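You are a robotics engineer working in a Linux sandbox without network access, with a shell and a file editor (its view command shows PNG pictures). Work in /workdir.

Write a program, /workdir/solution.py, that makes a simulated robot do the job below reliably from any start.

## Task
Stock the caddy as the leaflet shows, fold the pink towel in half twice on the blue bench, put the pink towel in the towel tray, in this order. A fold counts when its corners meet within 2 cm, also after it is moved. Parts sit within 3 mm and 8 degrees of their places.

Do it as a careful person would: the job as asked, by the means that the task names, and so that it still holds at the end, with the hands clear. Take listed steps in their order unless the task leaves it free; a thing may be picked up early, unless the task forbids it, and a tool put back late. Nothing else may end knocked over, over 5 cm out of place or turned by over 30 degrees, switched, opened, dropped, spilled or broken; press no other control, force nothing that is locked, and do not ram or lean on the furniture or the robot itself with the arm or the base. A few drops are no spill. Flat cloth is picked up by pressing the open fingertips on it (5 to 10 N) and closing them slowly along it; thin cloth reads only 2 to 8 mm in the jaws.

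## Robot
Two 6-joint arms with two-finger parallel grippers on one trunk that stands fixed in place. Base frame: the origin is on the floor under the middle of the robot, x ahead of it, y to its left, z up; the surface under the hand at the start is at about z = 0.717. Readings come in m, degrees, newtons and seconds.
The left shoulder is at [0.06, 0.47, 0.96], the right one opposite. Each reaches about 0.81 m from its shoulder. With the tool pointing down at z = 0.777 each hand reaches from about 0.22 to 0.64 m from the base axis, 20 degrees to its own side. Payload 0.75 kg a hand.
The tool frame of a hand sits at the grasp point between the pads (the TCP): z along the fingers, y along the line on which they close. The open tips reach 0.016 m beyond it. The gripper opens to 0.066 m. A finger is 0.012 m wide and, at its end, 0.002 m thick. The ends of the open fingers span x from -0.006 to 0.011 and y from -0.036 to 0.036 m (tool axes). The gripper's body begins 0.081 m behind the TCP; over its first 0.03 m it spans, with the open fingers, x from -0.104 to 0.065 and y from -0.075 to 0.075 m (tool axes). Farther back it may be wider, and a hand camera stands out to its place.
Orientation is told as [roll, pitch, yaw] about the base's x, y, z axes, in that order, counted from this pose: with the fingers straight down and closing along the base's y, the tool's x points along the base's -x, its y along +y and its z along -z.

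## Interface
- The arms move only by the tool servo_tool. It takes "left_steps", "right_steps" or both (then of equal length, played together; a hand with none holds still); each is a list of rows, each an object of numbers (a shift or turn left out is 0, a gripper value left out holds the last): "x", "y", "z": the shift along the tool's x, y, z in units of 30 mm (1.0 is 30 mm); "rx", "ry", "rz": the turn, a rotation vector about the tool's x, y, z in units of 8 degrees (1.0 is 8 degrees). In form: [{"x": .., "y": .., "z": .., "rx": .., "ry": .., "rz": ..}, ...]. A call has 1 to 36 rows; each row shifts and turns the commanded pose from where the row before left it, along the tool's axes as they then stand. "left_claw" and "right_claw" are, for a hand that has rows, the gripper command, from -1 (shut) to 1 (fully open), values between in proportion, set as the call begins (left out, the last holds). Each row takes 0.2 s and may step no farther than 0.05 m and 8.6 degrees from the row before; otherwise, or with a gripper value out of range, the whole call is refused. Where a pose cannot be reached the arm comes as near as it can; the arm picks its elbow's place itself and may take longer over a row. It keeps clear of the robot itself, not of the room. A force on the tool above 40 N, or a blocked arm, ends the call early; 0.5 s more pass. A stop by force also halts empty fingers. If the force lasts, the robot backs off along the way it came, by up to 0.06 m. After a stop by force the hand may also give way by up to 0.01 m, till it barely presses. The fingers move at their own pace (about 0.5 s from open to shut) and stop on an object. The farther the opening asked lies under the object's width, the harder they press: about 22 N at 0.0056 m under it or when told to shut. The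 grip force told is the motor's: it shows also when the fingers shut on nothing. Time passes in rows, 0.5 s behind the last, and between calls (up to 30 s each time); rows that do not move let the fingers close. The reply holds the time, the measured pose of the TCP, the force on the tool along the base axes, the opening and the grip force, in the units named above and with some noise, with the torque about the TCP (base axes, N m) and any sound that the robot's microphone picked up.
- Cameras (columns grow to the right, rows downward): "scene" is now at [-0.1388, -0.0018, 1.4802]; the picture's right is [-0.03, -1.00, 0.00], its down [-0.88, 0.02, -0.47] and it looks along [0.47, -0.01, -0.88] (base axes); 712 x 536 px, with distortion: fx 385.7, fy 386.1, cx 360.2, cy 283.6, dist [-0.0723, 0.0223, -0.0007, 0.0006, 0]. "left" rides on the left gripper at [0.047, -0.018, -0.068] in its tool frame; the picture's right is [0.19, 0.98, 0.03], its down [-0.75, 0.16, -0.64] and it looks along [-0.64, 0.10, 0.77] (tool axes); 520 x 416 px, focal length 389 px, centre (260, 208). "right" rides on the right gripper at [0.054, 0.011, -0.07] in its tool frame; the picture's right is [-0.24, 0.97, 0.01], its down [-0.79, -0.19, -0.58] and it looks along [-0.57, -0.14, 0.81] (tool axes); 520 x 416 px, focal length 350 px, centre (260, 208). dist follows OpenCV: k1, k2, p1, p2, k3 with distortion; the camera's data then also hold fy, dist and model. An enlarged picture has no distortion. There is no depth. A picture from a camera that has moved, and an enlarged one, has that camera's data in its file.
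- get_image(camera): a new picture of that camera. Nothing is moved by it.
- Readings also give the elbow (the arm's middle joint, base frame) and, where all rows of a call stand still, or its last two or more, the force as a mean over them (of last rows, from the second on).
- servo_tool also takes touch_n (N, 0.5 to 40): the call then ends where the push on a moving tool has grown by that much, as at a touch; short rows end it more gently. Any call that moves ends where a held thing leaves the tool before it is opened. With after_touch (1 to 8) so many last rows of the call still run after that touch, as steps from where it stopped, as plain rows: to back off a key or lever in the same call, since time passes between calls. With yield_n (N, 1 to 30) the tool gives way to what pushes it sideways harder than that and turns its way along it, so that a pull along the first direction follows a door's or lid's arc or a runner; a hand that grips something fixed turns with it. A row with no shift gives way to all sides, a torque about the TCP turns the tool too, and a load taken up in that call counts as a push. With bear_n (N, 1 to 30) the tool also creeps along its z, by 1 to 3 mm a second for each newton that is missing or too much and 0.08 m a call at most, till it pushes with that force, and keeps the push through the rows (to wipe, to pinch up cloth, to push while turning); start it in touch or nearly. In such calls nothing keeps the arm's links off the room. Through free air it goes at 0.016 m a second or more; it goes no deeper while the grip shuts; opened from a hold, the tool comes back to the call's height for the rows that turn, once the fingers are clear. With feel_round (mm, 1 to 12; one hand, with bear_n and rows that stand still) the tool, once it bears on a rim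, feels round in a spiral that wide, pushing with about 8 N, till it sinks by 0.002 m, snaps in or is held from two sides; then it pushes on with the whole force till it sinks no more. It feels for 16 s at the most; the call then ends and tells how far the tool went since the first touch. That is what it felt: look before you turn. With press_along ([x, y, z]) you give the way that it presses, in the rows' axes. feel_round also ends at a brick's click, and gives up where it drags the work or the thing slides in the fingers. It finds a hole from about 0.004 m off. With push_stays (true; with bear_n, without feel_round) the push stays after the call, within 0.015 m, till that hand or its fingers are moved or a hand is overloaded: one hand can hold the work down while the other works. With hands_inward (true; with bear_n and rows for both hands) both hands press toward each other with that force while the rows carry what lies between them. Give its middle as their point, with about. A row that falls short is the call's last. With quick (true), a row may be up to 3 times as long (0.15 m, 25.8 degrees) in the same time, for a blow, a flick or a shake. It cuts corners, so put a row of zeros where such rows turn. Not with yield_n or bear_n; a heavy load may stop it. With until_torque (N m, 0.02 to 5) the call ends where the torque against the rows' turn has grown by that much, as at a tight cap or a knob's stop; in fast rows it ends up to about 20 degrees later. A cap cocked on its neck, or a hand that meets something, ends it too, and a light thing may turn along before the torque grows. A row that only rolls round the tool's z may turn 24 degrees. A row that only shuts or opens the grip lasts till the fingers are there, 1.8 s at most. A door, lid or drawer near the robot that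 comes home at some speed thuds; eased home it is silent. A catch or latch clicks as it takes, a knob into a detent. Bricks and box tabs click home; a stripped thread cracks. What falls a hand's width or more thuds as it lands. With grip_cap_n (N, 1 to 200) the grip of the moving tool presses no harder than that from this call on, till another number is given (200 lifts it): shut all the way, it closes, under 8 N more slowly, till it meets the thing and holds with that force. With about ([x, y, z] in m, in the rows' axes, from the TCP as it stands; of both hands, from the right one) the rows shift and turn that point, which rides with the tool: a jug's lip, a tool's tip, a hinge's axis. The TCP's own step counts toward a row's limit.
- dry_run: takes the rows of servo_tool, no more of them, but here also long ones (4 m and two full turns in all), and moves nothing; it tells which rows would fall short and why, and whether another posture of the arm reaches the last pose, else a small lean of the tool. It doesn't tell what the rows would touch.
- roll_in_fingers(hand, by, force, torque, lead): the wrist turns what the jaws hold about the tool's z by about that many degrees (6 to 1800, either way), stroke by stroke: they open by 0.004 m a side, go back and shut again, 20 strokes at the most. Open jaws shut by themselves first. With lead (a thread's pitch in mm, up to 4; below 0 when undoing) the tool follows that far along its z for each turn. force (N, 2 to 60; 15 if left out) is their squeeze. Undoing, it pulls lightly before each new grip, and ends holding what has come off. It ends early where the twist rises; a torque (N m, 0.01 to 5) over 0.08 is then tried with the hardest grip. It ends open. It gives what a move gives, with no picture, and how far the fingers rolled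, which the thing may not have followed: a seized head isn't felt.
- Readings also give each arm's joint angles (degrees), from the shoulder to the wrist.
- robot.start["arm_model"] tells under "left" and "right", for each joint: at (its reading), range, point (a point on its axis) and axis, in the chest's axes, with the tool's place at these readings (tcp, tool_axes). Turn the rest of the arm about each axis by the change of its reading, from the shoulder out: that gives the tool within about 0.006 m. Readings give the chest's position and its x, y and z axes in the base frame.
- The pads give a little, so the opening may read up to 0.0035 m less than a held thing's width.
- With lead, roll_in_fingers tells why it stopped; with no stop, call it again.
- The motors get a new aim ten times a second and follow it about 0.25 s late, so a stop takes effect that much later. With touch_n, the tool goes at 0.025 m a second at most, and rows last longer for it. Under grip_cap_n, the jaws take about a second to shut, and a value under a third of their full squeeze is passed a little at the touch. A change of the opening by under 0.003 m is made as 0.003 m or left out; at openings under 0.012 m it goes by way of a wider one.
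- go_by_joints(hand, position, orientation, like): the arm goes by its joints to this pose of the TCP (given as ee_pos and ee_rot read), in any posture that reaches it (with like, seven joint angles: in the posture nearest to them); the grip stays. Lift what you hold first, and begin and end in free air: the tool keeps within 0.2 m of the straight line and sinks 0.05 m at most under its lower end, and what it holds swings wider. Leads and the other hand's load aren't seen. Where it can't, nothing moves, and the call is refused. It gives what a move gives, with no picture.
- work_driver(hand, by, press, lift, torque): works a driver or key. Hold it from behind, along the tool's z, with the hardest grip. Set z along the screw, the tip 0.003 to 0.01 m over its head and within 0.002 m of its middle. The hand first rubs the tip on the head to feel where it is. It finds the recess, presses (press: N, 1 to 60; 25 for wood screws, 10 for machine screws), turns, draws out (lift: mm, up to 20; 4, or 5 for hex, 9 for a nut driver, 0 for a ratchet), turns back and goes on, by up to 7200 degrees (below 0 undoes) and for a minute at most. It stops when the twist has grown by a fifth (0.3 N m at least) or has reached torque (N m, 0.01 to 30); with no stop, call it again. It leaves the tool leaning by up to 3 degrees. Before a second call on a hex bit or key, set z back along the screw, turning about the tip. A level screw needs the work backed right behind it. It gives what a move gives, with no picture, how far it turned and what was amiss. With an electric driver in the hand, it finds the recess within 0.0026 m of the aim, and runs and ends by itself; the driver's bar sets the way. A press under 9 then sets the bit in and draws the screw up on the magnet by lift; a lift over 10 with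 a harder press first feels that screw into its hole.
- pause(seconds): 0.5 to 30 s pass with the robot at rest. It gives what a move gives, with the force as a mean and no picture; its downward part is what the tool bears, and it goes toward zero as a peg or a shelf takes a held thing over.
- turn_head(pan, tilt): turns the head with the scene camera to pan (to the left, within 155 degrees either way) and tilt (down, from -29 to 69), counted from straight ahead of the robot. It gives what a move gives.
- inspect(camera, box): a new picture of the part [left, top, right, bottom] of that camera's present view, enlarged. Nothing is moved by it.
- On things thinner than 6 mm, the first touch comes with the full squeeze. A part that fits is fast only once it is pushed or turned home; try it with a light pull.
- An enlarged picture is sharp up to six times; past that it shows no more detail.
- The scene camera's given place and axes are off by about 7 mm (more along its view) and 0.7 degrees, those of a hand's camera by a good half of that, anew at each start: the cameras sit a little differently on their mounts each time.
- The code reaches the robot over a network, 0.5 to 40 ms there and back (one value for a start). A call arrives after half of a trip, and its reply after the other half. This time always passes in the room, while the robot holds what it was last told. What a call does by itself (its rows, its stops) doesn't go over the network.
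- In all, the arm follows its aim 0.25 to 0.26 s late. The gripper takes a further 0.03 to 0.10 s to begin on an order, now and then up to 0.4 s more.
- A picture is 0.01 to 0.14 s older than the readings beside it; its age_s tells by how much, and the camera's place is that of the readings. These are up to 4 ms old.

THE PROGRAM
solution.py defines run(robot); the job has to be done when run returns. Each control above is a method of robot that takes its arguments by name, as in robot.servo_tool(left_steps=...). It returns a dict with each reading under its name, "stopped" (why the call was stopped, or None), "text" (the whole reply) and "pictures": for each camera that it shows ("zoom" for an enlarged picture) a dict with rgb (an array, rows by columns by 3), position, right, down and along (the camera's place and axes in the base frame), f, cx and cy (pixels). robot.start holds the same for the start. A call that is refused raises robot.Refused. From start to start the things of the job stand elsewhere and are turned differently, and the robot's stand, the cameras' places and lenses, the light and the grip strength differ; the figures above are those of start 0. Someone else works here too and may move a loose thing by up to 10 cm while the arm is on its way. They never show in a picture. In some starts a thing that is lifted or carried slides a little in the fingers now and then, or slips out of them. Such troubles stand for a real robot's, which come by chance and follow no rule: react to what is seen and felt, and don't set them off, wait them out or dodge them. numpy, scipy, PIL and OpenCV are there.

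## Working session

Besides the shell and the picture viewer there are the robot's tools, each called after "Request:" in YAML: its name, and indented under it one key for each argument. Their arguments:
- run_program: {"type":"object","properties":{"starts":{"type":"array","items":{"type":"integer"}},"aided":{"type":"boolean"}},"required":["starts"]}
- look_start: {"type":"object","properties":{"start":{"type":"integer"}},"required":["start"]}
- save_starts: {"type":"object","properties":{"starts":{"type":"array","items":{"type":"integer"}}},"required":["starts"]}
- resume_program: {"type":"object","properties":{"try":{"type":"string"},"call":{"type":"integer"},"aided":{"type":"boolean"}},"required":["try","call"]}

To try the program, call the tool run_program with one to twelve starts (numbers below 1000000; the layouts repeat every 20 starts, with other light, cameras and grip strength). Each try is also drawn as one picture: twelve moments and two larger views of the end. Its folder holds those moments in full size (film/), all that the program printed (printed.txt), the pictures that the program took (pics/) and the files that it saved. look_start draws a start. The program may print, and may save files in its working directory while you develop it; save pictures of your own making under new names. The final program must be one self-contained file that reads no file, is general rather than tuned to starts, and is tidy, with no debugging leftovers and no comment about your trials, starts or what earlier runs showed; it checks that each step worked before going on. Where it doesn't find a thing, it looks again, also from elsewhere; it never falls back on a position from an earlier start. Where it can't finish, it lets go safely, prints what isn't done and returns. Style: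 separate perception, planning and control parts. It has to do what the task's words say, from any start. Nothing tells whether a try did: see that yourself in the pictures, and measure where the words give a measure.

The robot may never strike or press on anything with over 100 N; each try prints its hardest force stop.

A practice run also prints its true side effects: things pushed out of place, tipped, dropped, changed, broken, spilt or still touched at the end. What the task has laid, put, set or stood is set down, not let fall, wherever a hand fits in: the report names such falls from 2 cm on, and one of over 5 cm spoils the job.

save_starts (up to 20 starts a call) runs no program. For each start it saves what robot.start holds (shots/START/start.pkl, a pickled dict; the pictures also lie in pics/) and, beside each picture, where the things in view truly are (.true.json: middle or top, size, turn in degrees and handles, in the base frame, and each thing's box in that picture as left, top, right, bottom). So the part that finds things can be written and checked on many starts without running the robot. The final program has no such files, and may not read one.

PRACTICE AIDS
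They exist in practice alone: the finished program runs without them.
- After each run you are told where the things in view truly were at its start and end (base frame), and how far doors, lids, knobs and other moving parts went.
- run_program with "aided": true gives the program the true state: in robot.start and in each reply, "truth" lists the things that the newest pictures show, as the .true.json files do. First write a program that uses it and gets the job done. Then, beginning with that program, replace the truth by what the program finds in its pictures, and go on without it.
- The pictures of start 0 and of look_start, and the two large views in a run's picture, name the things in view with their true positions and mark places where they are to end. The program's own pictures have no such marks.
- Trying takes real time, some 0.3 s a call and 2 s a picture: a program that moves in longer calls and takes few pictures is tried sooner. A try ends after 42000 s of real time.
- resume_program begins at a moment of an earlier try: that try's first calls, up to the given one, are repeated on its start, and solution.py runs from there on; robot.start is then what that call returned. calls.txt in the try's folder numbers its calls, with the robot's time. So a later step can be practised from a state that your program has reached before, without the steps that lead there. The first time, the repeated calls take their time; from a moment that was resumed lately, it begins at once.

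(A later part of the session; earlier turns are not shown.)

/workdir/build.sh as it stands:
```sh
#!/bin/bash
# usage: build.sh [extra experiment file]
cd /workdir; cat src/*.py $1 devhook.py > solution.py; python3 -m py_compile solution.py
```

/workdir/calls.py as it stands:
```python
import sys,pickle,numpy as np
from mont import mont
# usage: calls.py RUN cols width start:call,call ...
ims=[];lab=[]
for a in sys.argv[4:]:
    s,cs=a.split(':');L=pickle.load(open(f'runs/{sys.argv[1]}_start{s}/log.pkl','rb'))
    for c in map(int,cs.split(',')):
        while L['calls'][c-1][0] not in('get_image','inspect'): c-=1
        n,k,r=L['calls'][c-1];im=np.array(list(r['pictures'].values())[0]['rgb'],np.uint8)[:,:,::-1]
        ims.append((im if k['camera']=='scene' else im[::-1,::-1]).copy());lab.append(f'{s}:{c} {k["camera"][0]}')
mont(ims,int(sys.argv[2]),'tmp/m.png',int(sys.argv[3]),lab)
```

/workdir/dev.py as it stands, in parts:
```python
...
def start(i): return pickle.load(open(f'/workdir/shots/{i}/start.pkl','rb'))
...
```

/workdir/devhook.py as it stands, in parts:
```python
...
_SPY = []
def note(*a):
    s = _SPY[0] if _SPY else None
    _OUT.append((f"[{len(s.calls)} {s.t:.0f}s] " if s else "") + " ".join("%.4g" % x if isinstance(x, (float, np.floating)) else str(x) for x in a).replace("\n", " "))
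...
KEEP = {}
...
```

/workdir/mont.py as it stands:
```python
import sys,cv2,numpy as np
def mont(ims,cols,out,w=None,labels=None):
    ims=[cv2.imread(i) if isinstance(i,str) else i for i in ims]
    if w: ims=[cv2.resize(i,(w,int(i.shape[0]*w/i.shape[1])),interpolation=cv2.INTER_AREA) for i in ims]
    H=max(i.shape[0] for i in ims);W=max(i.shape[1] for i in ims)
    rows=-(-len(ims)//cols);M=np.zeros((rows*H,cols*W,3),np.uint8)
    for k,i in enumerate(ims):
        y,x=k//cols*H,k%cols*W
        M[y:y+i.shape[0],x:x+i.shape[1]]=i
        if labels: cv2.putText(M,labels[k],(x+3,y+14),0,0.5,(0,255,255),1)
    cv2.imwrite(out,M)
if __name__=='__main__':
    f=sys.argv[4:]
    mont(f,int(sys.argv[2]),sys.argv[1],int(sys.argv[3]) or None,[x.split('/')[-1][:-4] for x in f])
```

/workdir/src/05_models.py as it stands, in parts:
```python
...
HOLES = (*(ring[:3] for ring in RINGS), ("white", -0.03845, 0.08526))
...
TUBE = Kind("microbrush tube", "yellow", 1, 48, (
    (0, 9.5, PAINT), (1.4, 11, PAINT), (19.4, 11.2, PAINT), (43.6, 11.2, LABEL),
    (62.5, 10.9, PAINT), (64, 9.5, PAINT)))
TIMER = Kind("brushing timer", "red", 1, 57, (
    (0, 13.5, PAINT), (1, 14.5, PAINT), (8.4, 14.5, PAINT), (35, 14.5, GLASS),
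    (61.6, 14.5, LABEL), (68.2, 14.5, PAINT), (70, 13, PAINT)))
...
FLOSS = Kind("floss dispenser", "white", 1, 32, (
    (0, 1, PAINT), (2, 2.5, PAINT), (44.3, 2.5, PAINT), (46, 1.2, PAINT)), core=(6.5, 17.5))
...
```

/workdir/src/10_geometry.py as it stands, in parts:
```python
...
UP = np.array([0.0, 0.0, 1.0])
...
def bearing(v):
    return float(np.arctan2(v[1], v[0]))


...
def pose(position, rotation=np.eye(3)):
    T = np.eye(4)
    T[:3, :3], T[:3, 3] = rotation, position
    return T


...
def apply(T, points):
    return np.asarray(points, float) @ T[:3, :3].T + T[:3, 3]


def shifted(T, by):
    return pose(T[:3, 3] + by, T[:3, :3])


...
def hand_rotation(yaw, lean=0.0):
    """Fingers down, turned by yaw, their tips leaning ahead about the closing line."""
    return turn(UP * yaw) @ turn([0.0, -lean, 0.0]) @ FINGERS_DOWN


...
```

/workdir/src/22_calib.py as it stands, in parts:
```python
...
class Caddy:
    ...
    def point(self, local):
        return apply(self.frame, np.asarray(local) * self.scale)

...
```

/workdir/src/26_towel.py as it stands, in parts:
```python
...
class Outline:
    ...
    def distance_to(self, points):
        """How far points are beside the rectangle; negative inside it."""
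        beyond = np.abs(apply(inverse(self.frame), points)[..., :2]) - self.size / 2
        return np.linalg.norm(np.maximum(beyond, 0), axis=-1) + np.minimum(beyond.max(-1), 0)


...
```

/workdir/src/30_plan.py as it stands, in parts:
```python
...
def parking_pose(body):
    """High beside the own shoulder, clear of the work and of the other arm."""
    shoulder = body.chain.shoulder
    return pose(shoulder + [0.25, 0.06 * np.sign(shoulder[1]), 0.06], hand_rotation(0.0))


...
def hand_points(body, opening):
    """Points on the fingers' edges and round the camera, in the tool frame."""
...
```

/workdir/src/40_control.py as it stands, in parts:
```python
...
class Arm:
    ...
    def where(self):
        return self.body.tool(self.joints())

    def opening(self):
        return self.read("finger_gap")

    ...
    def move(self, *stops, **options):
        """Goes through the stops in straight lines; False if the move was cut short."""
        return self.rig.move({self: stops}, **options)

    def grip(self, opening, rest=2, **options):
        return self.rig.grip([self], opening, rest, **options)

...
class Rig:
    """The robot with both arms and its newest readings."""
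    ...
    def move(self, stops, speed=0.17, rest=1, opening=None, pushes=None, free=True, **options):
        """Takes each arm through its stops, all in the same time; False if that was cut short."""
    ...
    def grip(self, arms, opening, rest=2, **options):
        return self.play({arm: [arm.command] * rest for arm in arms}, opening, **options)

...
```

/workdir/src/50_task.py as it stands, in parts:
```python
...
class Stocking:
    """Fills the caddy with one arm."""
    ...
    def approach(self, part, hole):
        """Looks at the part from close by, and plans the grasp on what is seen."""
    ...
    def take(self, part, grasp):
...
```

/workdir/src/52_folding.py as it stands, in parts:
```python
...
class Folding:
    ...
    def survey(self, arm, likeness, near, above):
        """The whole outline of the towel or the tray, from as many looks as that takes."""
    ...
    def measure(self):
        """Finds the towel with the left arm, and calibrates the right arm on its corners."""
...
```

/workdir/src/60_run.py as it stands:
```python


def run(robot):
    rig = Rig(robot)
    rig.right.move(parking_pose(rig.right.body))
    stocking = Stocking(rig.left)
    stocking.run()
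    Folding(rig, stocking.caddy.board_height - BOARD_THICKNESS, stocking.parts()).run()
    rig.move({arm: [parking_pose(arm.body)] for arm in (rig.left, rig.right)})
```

View /workdir/tmp/m.png

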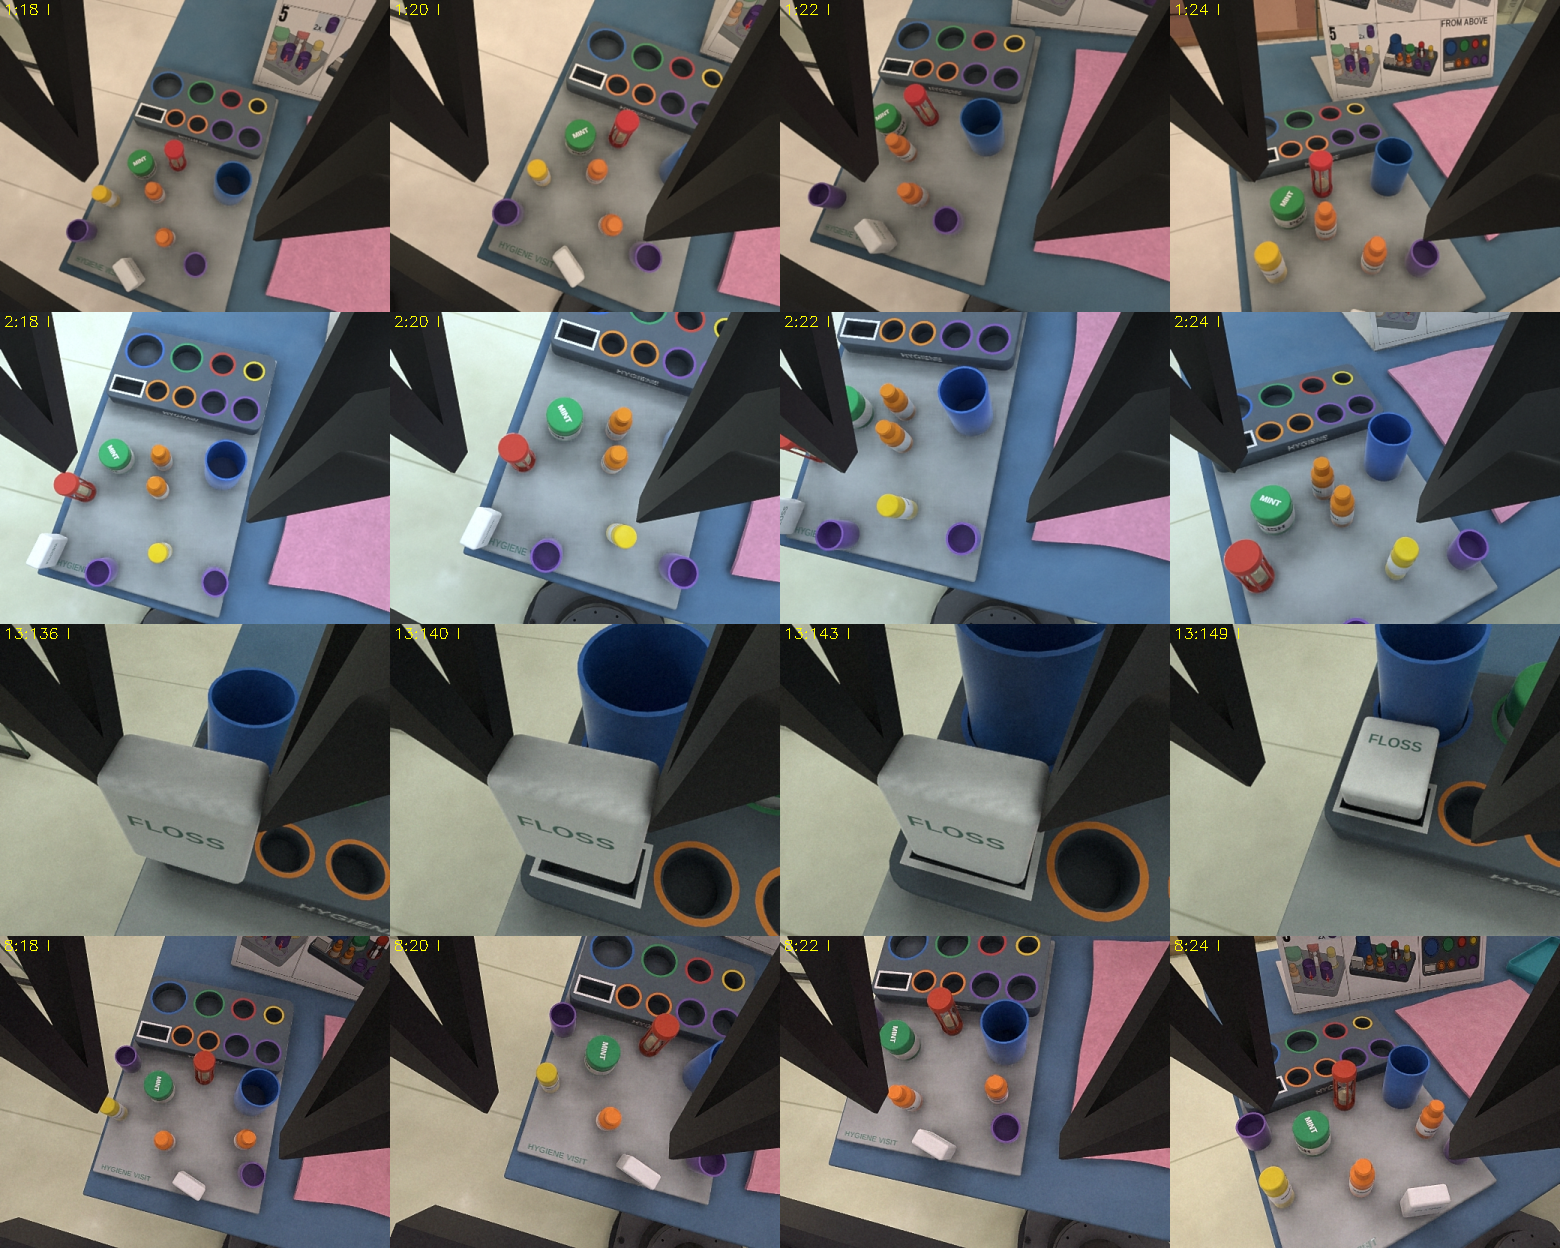

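```bash
cd /workdir && ls runs/00[1-4]*/pics/*zoom* 2>/dev/null | head -20; ls pics | head; for s in 2 4 6 7 18; do grep -A6 'floss disp.*hover' runs/012_start$s/out.txt | grep 'in hand' | sed -n 2p | cut -d' ' -f1; done
```

```text
runs/003_start0/pics/002_zoom.json
runs/003_start0/pics/002_zoom.png
runs/003_start0/pics/003_zoom.json
runs/003_start0/pics/003_zoom.png
runs/003_start0/pics/004_zoom.json
runs/003_start0/pics/004_zoom.png
runs/003_start0/pics/005_zoom.json
runs/003_start0/pics/005_zoom.png
runs/003_start0/pics/006_zoom.json
runs/003_start0/pics/006_zoom.png
runs/003_start0/pics/012_zoom.json
runs/003_start0/pics/012_zoom.png
runs/003_start0/pics/013_zoom.json
runs/003_start0/pics/013_zoom.png
[199
[182
[173
[136
[138
```

```bash
cd /workdir && python3 calls.py 012 5 300 2:199 4:182 6:173 7:136 18:138 && python3 - <<'E'
import cv2,numpy as np
a=cv2.imread('/workdir/tmp/m.png');b=np.hstack([cv2.resize(cv2.imread(f'/workdir/runs/003_start0/pics/00{i}_zoom.png'),(750,560)) for i in(2,3)])
cv2.imwrite('/workdir/tmp/m.png',np.vstack([a,b]))
E
```

```text
(no output)
```

View /workdir/tmp/m.png

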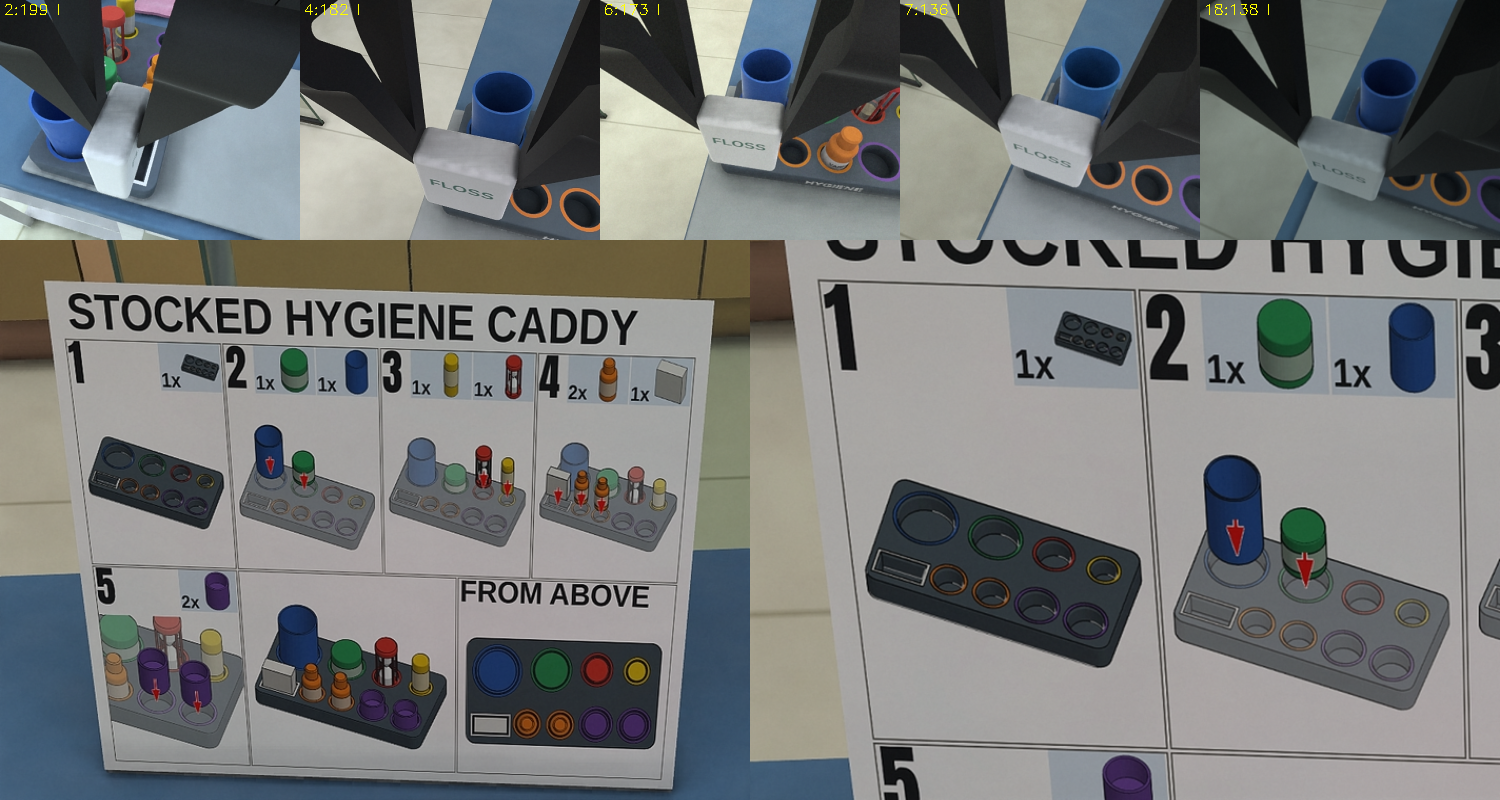

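```bash
cd /workdir && mv src/60_run.py run_main.py && cat cache.py | cut -c1-200 | head -20; cat > ex16.py <<'E'
def run(robot):
    rig=Rig(robot)
    rig.right.move(parking_pose(rig.right.body))
    S=Stocking(rig.left);S.measure();arm=S.arm
    rng=np.random.default_rng(int(abs(robot.start['left_ee_pos'][0])*1e4))
    seed=int(rng.integers(1000));KEEP['drops']=[];KEEP['surveys']=[]
    order=list(rng.permutation(len(S.loose)));todo=[S.loose[i] for i in order]
    todo.sort(key=lambda p:rng.random()-(.35 if p.kind in(TUBE,TIMER,FLOSS) else 0))
    for n,part in enumerate(todo[:4]):
        try:
            S.loose.remove(part);hole=[h for h in HOLES if h[0]==part.kind.colour][0]
            part,grasp=S.approach(part,hole);held=S.take(part,grasp)
            arm.move(shifted(arm.where(),UP*.1),speed=.08)
            spot=part.foot if n!=2 else S.caddy.point([rng.uniform(-.04,.02),rng.uniform(-.09,.05),0])
            yaw=bearing(spot-arm.body.chain.shoulder)+rng.uniform(-1.2,1.2)
            R=hand_rotation(yaw,np.radians(55 if n!=2 else 5))
            T=pose(spot+UP*(.045)-R@apply(held.frame,UP*held.height/2),R)
            arm.move(shifted(T,UP*.09))
            P=hand_points(arm.body,.066)
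            while min(o.distance_to(apply(T,P)).min() for o in S.loose)<.004: T=shifted(T,UP*.005)
            arm.move(T,speed=.08);arm.grip(min(arm.opening()+.02,.066),rest=4);arm.move(shifted(T,UP*.12));arm.grip(.066)
            KEEP['drops'].append((part.kind.name,spot))
        except Failure as f: note('FAIL',f);arm.grip(.066);arm.move(shifted(arm.where(),UP*.1))
    S.survey()
    for t in _SPY[0].truth:
        if t.get('tilt',0)>3: note(t['name'],t['centre'],t['tilt'])
E
./build.sh ex16.py
```

```text
CACHE={(0.3377, 0.3385, 1.0276): {'n': 0, 'left': [0.010653485534988478, 0.00484111388973382, -0.0018623339282080405, -0.029435969081482792, 0.006692918124632526, -0.006577626215066645, -0.00346402511
def cached(robot):
    rig=Rig(robot);p=np.array(robot.start['left_ee_pos']);c=CACHE[min(CACHE,key=lambda k:np.linalg.norm(p-k))]
    rig.left.body.errors=np.array(c['left']);rig.right.body.errors=np.array(c['right']);rig.left.balance=np.array(c['lb']);rig.right.balance=np.array(c['rb'])
    KEEP.update(left=rig.left.body.errors,right=rig.right.body.errors,left_balance=rig.left.balance,right_balance=rig.right.balance,bench=c['bench'],off=np.array(c['off']))
    return rig,c['n'],c['bench'],np.array(c['off'])
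def snap(robot,centre,half=.22):
    p=robot.start['pictures']['scene'];R=np.array([p['right'],p['down'],p['along']])
    c=(np.array(centre)+DIAGONALS*half-p['position'])@R.T;px=c[:,:2]/c[:,2:]*p['f']+[p['cx'],p['cy']]
    h,w=p['rgb'].shape[:2];lo=np.maximum(px.min(0),0);hi=np.minimum(px.max(0),[w,h])
    robot.inspect(camera='scene',box=[int(x) for x in (*lo,*hi)])
```

Request:
run_program:
  starts: [0,2,3,5,6,10,11,13]
  aided: true

```text
start 0: the program ran to its end; ended at 144 s after 92 calls; force stops 0; side effects: hc tube on the floor; picture: runs/035_start0/film.png
truly, at the start (base frame, m): mouthwash beaker middle [0.434, 0.26, 0.76], turned -88.0 degrees; polish tub middle [0.4, 0.427, 0.746], turned 99.0 degrees; brushing timer middle [0.434, 0.386, 0.76], turned 143.0 degrees; microbrush tube middle [0.345, 0.469, 0.757], turned -87.0 degrees; mixing pot middle [0.302, 0.408, 0.743], turned -8.0 degrees; mixing pot middle [0.276, 0.317, 0.743], turned 96.0 degrees; varnish bottle middle [0.354, 0.378, 0.755], turned -130.0 degrees; varnish bottle middle [0.366, 0.258, 0.755], turned -88.0 degrees; floss dispenser middle [0.32, 0.334, 0.748], turned 26.0 degrees; pink towel middle [0.467, 0.018, 0.72], its own corners [[0.307, 0.171, 0.72], [0.315, -0.131, 0.721], [0.619, -0.129, 0.72], [0.611, 0.174, 0.72]], 100% lying open; blue bench top [0.592, 0.018, 0.717], turned -88.0 degrees; towel tray top [0.433, -0.288, 0.721], turned -81.0 degrees; hygiene set-up board middle [0.435, 0.347, 0.721], turned -88.0 degrees; hygiene caddy middle [0.541, 0.351, 0.737], turned -88.0 degrees; towel tray middle [0.433, -0.288, 0.728], turned -81.0 degrees
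truly, at the end (base frame, m): mouthwash beaker middle [0.439, 0.19, 0.741], turned 96.0 degrees; polish tub middle [0.4, 0.427, 0.746], turned 99.0 degrees; brushing timer middle [0.434, 0.386, 0.76], turned 143.0 degrees; mixing pot middle [0.302, 0.408, 0.743], turned -8.0 degrees; mixing pot middle [0.276, 0.317, 0.743], turned 96.0 degrees; varnish bottle middle [0.331, 0.353, 0.738], turned -53.0 degrees; varnish bottle middle [0.326, 0.264, 0.738], turned -98.0 degrees; floss dispenser middle [0.56, 0.276, 0.768], turned 172.0 degrees; pink towel middle [0.467, 0.018, 0.72], its own corners [[0.307, 0.171, 0.72], [0.315, -0.131, 0.721], [0.619, -0.129, 0.72], [0.611, 0.174, 0.72]], 100% lying open; blue bench top [0.592, 0.018, 0.717], turned -88.0 degrees; towel tray top [0.433, -0.288, 0.721], turned -81.0 degrees; hygiene set-up board middle [0.435, 0.347, 0.721], turned -88.0 degrees; hygiene caddy middle [0.541, 0.351, 0.737], turned -88.0 degrees; towel tray middle [0.433, -0.288, 0.728], turned -81.0 degrees

start 2: the program ran to its end; ended at 136 s after 92 calls; force stops 0; side effects: none; picture: runs/035_start2/film.png
truly, at the start (base frame, m): mouthwash beaker middle [0.462, 0.171, 0.756], turned -81.0 degrees; polish tub middle [0.42, 0.311, 0.741], turned -125.0 degrees; brushing timer middle [0.359, 0.335, 0.755], turned -26.0 degrees; microbrush tube middle [0.331, 0.201, 0.752], turned 96.0 degrees; mixing pot middle [0.278, 0.26, 0.738], turned 50.0 degrees; mixing pot middle [0.325, 0.126, 0.738], turned -14.0 degrees; varnish bottle middle [0.403, 0.24, 0.75], turned 178.0 degrees; varnish bottle middle [0.442, 0.253, 0.75], turned -169.0 degrees; floss dispenser middle [0.273, 0.335, 0.743], turned 2.0 degrees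; pink towel middle [0.527, -0.074, 0.714], its own corners [[0.349, 0.058, 0.714], [0.394, -0.241, 0.715], [0.694, -0.202, 0.714], [0.65, 0.097, 0.714]], 100% lying open; blue bench top [0.651, -0.059, 0.712], turned -81.0 degrees; towel tray top [0.549, -0.36, 0.716], turned -98.0 degrees; hygiene set-up board middle [0.455, 0.249, 0.716], turned -81.0 degrees; hygiene caddy middle [0.573, 0.267, 0.732], turned -81.0 degrees
truly, at the end (base frame, m): mouthwash beaker middle [0.462, 0.171, 0.756], turned -81.0 degrees; polish tub middle [0.42, 0.311, 0.741], turned -125.0 degrees; brushing timer middle [0.359, 0.335, 0.755], turned -26.0 degrees; microbrush tube middle [0.288, 0.157, 0.731], turned -106.0 degrees; mixing pot middle [0.295, 0.289, 0.736], turned -157.0 degrees; mixing pot middle [0.314, 0.119, 0.736], turned 104.0 degrees; varnish bottle middle [0.403, 0.24, 0.75], turned 178.0 degrees; varnish bottle middle [0.603, 0.296, 0.753], turned -172.0 degrees; floss dispenser middle [0.273, 0.335, 0.743], turned 2.0 degrees; pink towel middle [0.527, -0.074, 0.714], its own corners [[0.349, 0.058, 0.714], [0.394, -0.241, 0.715], [0.694, -0.202, 0.714], [0.65, 0.097, 0.714]], 100% lying open; blue bench top [0.651, -0.059, 0.712], turned -81.0 degrees; towel tray top [0.549, -0.36, 0.716], turned -98.0 degrees; hygiene set-up board middle [0.455, 0.249, 0.716], turned -81.0 degrees; hygiene caddy middle [0.573, 0.267, 0.732], turned -81.0 degrees; towel tray middle [0.549, -0.36, 0.722], turned -98.0 degrees

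start 3: the program ran to its end; ended at 141 s after 92 calls; force stops 0; side effects: hc tube on the floor; picture: runs/035_start3/film.png
truly, at the start (base frame, m): mouthwash beaker middle [0.449, 0.209, 0.762], turned -92.0 degrees; polish tub middle [0.454, 0.369, 0.746], turned -102.0 degrees; brushing timer middle [0.441, 0.284, 0.761], turned -85.0 degrees; microbrush tube middle [0.307, 0.36, 0.758], turned -91.0 degrees; mixing pot middle [0.312, 0.407, 0.743], turned 78.0 degrees; mixing pot middle [0.326, 0.27, 0.743], turned -132.0 degrees; varnish bottle middle [0.36, 0.401, 0.756], turned 126.0 degrees; varnish bottle middle [0.383, 0.212, 0.756], turned -92.0 degrees; floss dispenser middle [0.35, 0.34, 0.748], turned 95.0 degrees; pink towel middle [0.464, -0.04, 0.719], its own corners [[0.316, 0.125, 0.719], [0.301, -0.177, 0.72], [0.604, -0.198, 0.719], [0.619, 0.104, 0.719]], 100% lying open; blue bench top [0.588, -0.05, 0.716], turned -92.0 degrees; towel tray top [0.455, -0.35, 0.72], turned -104.0 degrees; hygiene set-up board middle [0.457, 0.291, 0.72], turned -92.0 degrees; hygiene caddy middle [0.563, 0.286, 0.737], turned -92.0 degrees; towel tray middle [0.455, -0.35, 0.727], turned -104.0 degrees
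truly, at the end (base frame, m): mouthwash beaker middle [0.549, 0.265, 0.788], turned -77.0 degrees; polish tub middle [0.454, 0.369, 0.746], turned -102.0 degrees; brushing timer middle [0.426, 0.298, 0.739], turned -133.0 degrees; mixing pot middle [0.312, 0.407, 0.743], turned 78.0 degrees; mixing pot middle [0.326, 0.27, 0.743], turned -132.0 degrees; varnish bottle middle [0.342, 0.386, 0.737], turned 117.0 degrees; varnish bottle middle [0.383, 0.212, 0.756], turned -92.0 degrees; floss dispenser middle [0.331, 0.337, 0.734], turned 45.0 degrees; pink towel middle [0.464, -0.04, 0.719], its own corners [[0.316, 0.125, 0.719], [0.301, -0.177, 0.72], [0.604, -0.198, 0.719], [0.619, 0.104, 0.719]], 100% lying open; blue bench top [0.588, -0.05, 0.716], turned -92.0 degrees; towel tray top [0.455, -0.35, 0.72], turned -104.0 degrees; hygiene set-up board middle [0.457, 0.291, 0.72], turned -92.0 degrees; hygiene caddy middle [0.563, 0.286, 0.737], turned -92.0 degrees; towel tray middle [0.455, -0.35, 0.727], turned -104.0 degrees

start 5: the program ran to its end; ended at 124 s after 81 calls; force stops 0; side effects: hc pot1 on the floor; picture: runs/035_start5/film.png
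truly, at the start (base frame, m): mouthwash beaker middle [0.453, 0.24, 0.76], turned -85.0 degrees; polish tub middle [0.418, 0.412, 0.745], turned -119.0 degrees; brushing timer middle [0.437, 0.32, 0.759], turned 80.0 degrees; microbrush tube middle [0.391, 0.357, 0.756], turned -25.0 degrees; mixing pot middle [0.288, 0.381, 0.742], turned -98.0 degrees; mixing pot middle [0.297, 0.254, 0.742], turned -36.0 degrees; varnish bottle middle [0.339, 0.348, 0.754], turned -135.0 degrees; varnish bottle middle [0.38, 0.234, 0.754], turned -85.0 degrees; floss dispenser middle [0.309, 0.32, 0.747], turned 110.0 degrees; pink towel middle [0.499, -0.012, 0.717], its own corners [[0.331, 0.134, 0.717], [0.353, -0.168, 0.718], [0.656, -0.152, 0.717], [0.635, 0.15, 0.717]], 100% lying open; blue bench top [0.623, -0.007, 0.714], turned -85.0 degrees; towel tray top [0.6, -0.324, 0.718], turned -119.0 degrees; hygiene set-up board middle [0.452, 0.316, 0.719], turned -85.0 degrees; hygiene caddy middle [0.566, 0.325, 0.735], turned -85.0 degrees
truly, at the end (base frame, m): mouthwash beaker middle [0.453, 0.24, 0.76], turned -85.0 degrees; polish tub middle [0.418, 0.412, 0.745], turned -119.0 degrees; brushing timer middle [0.458, 0.35, 0.738], turned -145.0 degrees; microbrush tube middle [0.354, 0.387, 0.734], turned 52.0 degrees; mixing pot middle [0.527, 0.312, 0.767], turned -125.0 degrees; varnish bottle middle [0.339, 0.348, 0.754], turned -135.0 degrees; varnish bottle middle [0.38, 0.234, 0.754], turned -85.0 degrees; floss dispenser middle [0.309, 0.32, 0.747], turned 110.0 degrees; pink towel middle [0.499, -0.012, 0.717], its own corners [[0.331, 0.134, 0.717], [0.353, -0.168, 0.718], [0.656, -0.152, 0.717], [0.635, 0.15, 0.717]], 100% lying open; blue bench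 top [0.623, -0.007, 0.714], turned -85.0 degrees; towel tray top [0.6, -0.324, 0.718], turned -119.0 degrees; hygiene set-up board middle [0.452, 0.316, 0.719], turned -85.0 degrees; hygiene caddy middle [0.566, 0.325, 0.735], turned -85.0 degrees

start 6: the program ran to its end; ended at 135 s after 92 calls; force stops 0; side effects: hc bottle1 was dropped, not set down; picture: runs/035_start6/film.png
truly, at the start (base frame, m): mouthwash beaker middle [0.455, 0.164, 0.762], turned -81.0 degrees; polish tub middle [0.43, 0.322, 0.747], turned 38.0 degrees; brushing timer middle [0.468, 0.26, 0.761], turned -66.0 degrees; microbrush tube middle [0.325, 0.316, 0.758], turned -142.0 degrees; mixing pot middle [0.271, 0.274, 0.744], turned 16.0 degrees; mixing pot middle [0.348, 0.254, 0.744], turned 83.0 degrees; varnish bottle middle [0.29, 0.2, 0.756], turned 160.0 degrees; varnish bottle middle [0.385, 0.153, 0.756], turned -81.0 degrees; floss dispenser middle [0.287, 0.234, 0.749], turned 3.0 degrees; pink towel middle [0.517, -0.073, 0.721], its own corners [[0.34, 0.06, 0.721], [0.383, -0.239, 0.722], [0.684, -0.202, 0.721], [0.642, 0.097, 0.721]], 100% lying open; blue bench top [0.641, -0.06, 0.718], turned -81.0 degrees; hygiene set-up board middle [0.447, 0.25, 0.722], turned -81.0 degrees; hygiene caddy middle [0.558, 0.267, 0.738], turned -81.0 degrees; towel tray middle [0.501, -0.406, 0.728], turned -85.0 degrees
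truly, at the end (base frame, m): mouthwash beaker middle [0.455, 0.164, 0.762], turned -81.0 degrees; polish tub middle [0.43, 0.322, 0.747], turned 38.0 degrees; brushing timer middle [0.437, 0.212, 0.74], turned 85.0 degrees; microbrush tube middle [0.325, 0.316, 0.758], turned -142.0 degrees; mixing pot middle [0.272, 0.276, 0.744], turned 14.0 degrees; mixing pot middle [0.523, 0.253, 0.768], turned 114.0 degrees; varnish bottle middle [0.29, 0.2, 0.756], turned 160.0 degrees; varnish bottle middle [0.367, 0.176, 0.738], turned -136.0 degrees; floss dispenser middle [0.062, 0.194, 0.055], turned 51.0 degrees; pink towel middle [0.517, -0.073, 0.721], its own corners [[0.34, 0.06, 0.721], [0.383, -0.239, 0.722], [0.684, -0.202, 0.721], [0.642, 0.097, 0.721]], 100% lying open; blue bench top [0.641, -0.06, 0.718], turned -81.0 degrees; towel tray top [0.501, -0.406, 0.722], turned -85.0 degrees; hygiene set-up board middle [0.447, 0.25, 0.722], turned -81.0 degrees; hygiene caddy middle [0.558, 0.267, 0.738], turned -81.0 degrees; towel tray middle [0.501, -0.406, 0.728], turned -85.0 degrees

start 10: the program ran to its end; ended at 134 s after 92 calls; force stops 0; side effects: hc tube on the floor; hc pot0 on the floor; hc pot1 was dropped, not set down; picture: runs/035_start10/film.png
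truly, at the start (base frame, m): mouthwash beaker middle [0.432, 0.282, 0.764], turned -89.0 degrees; polish tub middle [0.447, 0.37, 0.75], turned 130.0 degrees; brushing timer middle [0.362, 0.453, 0.763], turned 148.0 degrees; microbrush tube middle [0.357, 0.41, 0.76], turned -146.0 degrees; mixing pot middle [0.256, 0.431, 0.747], turned 135.0 degrees; mixing pot middle [0.288, 0.289, 0.747], turned 65.0 degrees; varnish bottle middle [0.322, 0.364, 0.758], turned 122.0 degrees; varnish bottle middle [0.281, 0.329, 0.758], turned -166.0 degrees; floss dispenser middle [0.391, 0.444, 0.751], turned -107.0 degrees; pink towel middle [0.462, 0.03, 0.724], its own corners [[0.304, 0.185, 0.724], [0.308, -0.117, 0.726], [0.611, -0.12, 0.724], [0.608, 0.183, 0.724]], 100% lying open; blue bench top [0.587, 0.027, 0.721], turned -89.0 degrees; hygiene set-up board middle [0.435, 0.359, 0.725], turned -89.0 degrees; hygiene caddy middle [0.548, 0.362, 0.741], turned -89.0 degrees
truly, at the end (base frame, m): mouthwash beaker middle [0.556, 0.299, 0.787], turned -97.0 degrees; polish tub middle [0.447, 0.37, 0.75], turned 130.0 degrees; mixing pot middle [0.268, 0.291, 0.745], turned 58.0 degrees; varnish bottle middle [0.281, 0.329, 0.758], turned -166.0 degrees; floss dispenser middle [0.391, 0.444, 0.751], turned -107.0 degrees; pink towel middle [0.462, 0.03, 0.724], its own corners [[0.304, 0.185, 0.724], [0.308, -0.117, 0.726], [0.611, -0.12, 0.724], [0.608, 0.183, 0.724]], 100% lying open; blue bench top [0.587, 0.027, 0.721], turned -89.0 degrees; towel tray top [0.587, -0.276, 0.725], turned -85.0 degrees; hygiene set-up board middle [0.435, 0.359, 0.725], turned -89.0 degrees; hygiene caddy middle [0.548, 0.362, 0.741], turned -89.0 degrees

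start 11: the program ran to its end; ended at 142 s after 92 calls; force stops 0; side effects: hc floss on the floor; picture: runs/035_start11/film.png
truly, at the start (base frame, m): mouthwash beaker middle [0.489, 0.267, 0.756], turned -99.0 degrees; polish tub middle [0.53, 0.44, 0.741], turned 136.0 degrees; brushing timer middle [0.468, 0.371, 0.755], turned -67.0 degrees; microbrush tube middle [0.477, 0.468, 0.752], turned 24.0 degrees; mixing pot middle [0.383, 0.471, 0.738], turned -112.0 degrees; mixing pot middle [0.363, 0.281, 0.738], turned -83.0 degrees; varnish bottle middle [0.423, 0.375, 0.75], turned -24.0 degrees; varnish bottle middle [0.424, 0.277, 0.75], turned -99.0 degrees; floss dispenser middle [0.375, 0.384, 0.743], turned -85.0 degrees; pink towel middle [0.477, 0.018, 0.714], its own corners [[0.348, 0.198, 0.714], [0.3, -0.1, 0.716], [0.599, -0.154, 0.714], [0.647, 0.145, 0.714]], 100% lying open; blue bench top [0.599, -0.005, 0.712], turned -99.0 degrees; towel tray top [0.449, -0.337, 0.716], turned -100.0 degrees; hygiene set-up board middle [0.506, 0.348, 0.716], turned -99.0 degrees; hygiene caddy middle [0.61, 0.332, 0.732], turned -99.0 degrees; towel tray middle [0.449, -0.337, 0.722], turned -100.0 degrees
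truly, at the end (base frame, m): mouthwash beaker middle [0.489, 0.267, 0.756], turned -99.0 degrees; polish tub middle [0.556, 0.357, 0.765], turned 107.0 degrees; brushing timer middle [0.468, 0.371, 0.755], turned -67.0 degrees; microbrush tube middle [0.442, 0.472, 0.731], turned 88.0 degrees; mixing pot middle [0.374, 0.482, 0.736], turned -127.0 degrees; mixing pot middle [0.363, 0.281, 0.738], turned -83.0 degrees; varnish bottle middle [0.423, 0.375, 0.75], turned -24.0 degrees; varnish bottle middle [0.424, 0.277, 0.75], turned -99.0 degrees; pink towel middle [0.477, 0.018, 0.714], its own corners [[0.348, 0.198, 0.714], [0.3, -0.1, 0.716], [0.599, -0.154, 0.714], [0.647, 0.145, 0.714]], 100% lying open; blue bench top [0.599, -0.005, 0.712], turned -99.0 degrees; towel tray top [0.449, -0.337, 0.716], turned -100.0 degrees; hygiene set-up board middle [0.506, 0.348, 0.716], turned -99.0 degrees; hygiene caddy middle [0.61, 0.332, 0.732], turned -99.0 degrees; towel tray middle [0.449, -0.337, 0.722], turned -100.0 degrees

start 13: the program ran to its end; ended at 118 s after 85 calls; force stops 0; side effects: hc tube was dropped, not set down; picture: runs/035_start13/film.png
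truly, at the start (base frame, m): mouthwash beaker middle [0.448, 0.167, 0.77], turned -85.0 degrees; polish tub middle [0.419, 0.34, 0.754], turned 130.0 degrees; brushing timer middle [0.338, 0.342, 0.769], turned -54.0 degrees; microbrush tube middle [0.355, 0.301, 0.766], turned -30.0 degrees; mixing pot middle [0.294, 0.335, 0.751], turned -23.0 degrees; mixing pot middle [0.306, 0.175, 0.751], turned -157.0 degrees; varnish bottle middle [0.356, 0.257, 0.764], turned -39.0 degrees; varnish bottle middle [0.425, 0.247, 0.764], turned -85.0 degrees; floss dispenser middle [0.317, 0.215, 0.756], turned 147.0 degrees; pink towel middle [0.496, -0.073, 0.726], its own corners [[0.327, 0.07, 0.726], [0.352, -0.231, 0.728], [0.655, -0.212, 0.726], [0.63, 0.09, 0.726]], 100% lying open; blue bench top [0.62, -0.067, 0.723], turned -85.0 degrees; towel tray top [0.487, -0.42, 0.727], turned -86.0 degrees; hygiene set-up board middle [0.445, 0.253, 0.728], turned -85.0 degrees; hygiene caddy middle [0.553, 0.263, 0.745], turned -85.0 degrees; towel tray middle [0.487, -0.42, 0.734], turned -86.0 degrees
truly, at the end (base frame, m): mouthwash beaker middle [0.448, 0.167, 0.77], turned -85.0 degrees; brushing timer middle [0.339, 0.344, 0.769], turned -54.0 degrees; microbrush tube middle [0.325, 0.321, 0.744], turned 65.0 degrees; mixing pot middle [0.271, 0.342, 0.749], turned -129.0 degrees; mixing pot middle [0.306, 0.175, 0.751], turned -157.0 degrees; varnish bottle middle [0.357, 0.258, 0.764], turned -37.0 degrees; varnish bottle middle [0.425, 0.247, 0.764], turned -85.0 degrees; floss dispenser middle [0.302, 0.297, 0.752], turned -34.0 degrees; pink towel middle [0.496, -0.073, 0.726], its own corners [[0.327, 0.07, 0.726], [0.352, -0.231, 0.728], [0.655, -0.212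, 0.726], [0.63, 0.09, 0.726]], 100% lying open; blue bench top [0.62, -0.067, 0.723], turned -85.0 degrees; towel tray top [0.487, -0.42, 0.727], turned -86.0 degrees; hygiene set-up board middle [0.445, 0.253, 0.728], turned -85.0 degrees; hygiene caddy middle [0.553, 0.263, 0.745], turned -85.0 degrees; towel tray middle [0.487, -0.42, 0.734], turned -86.0 degrees
```

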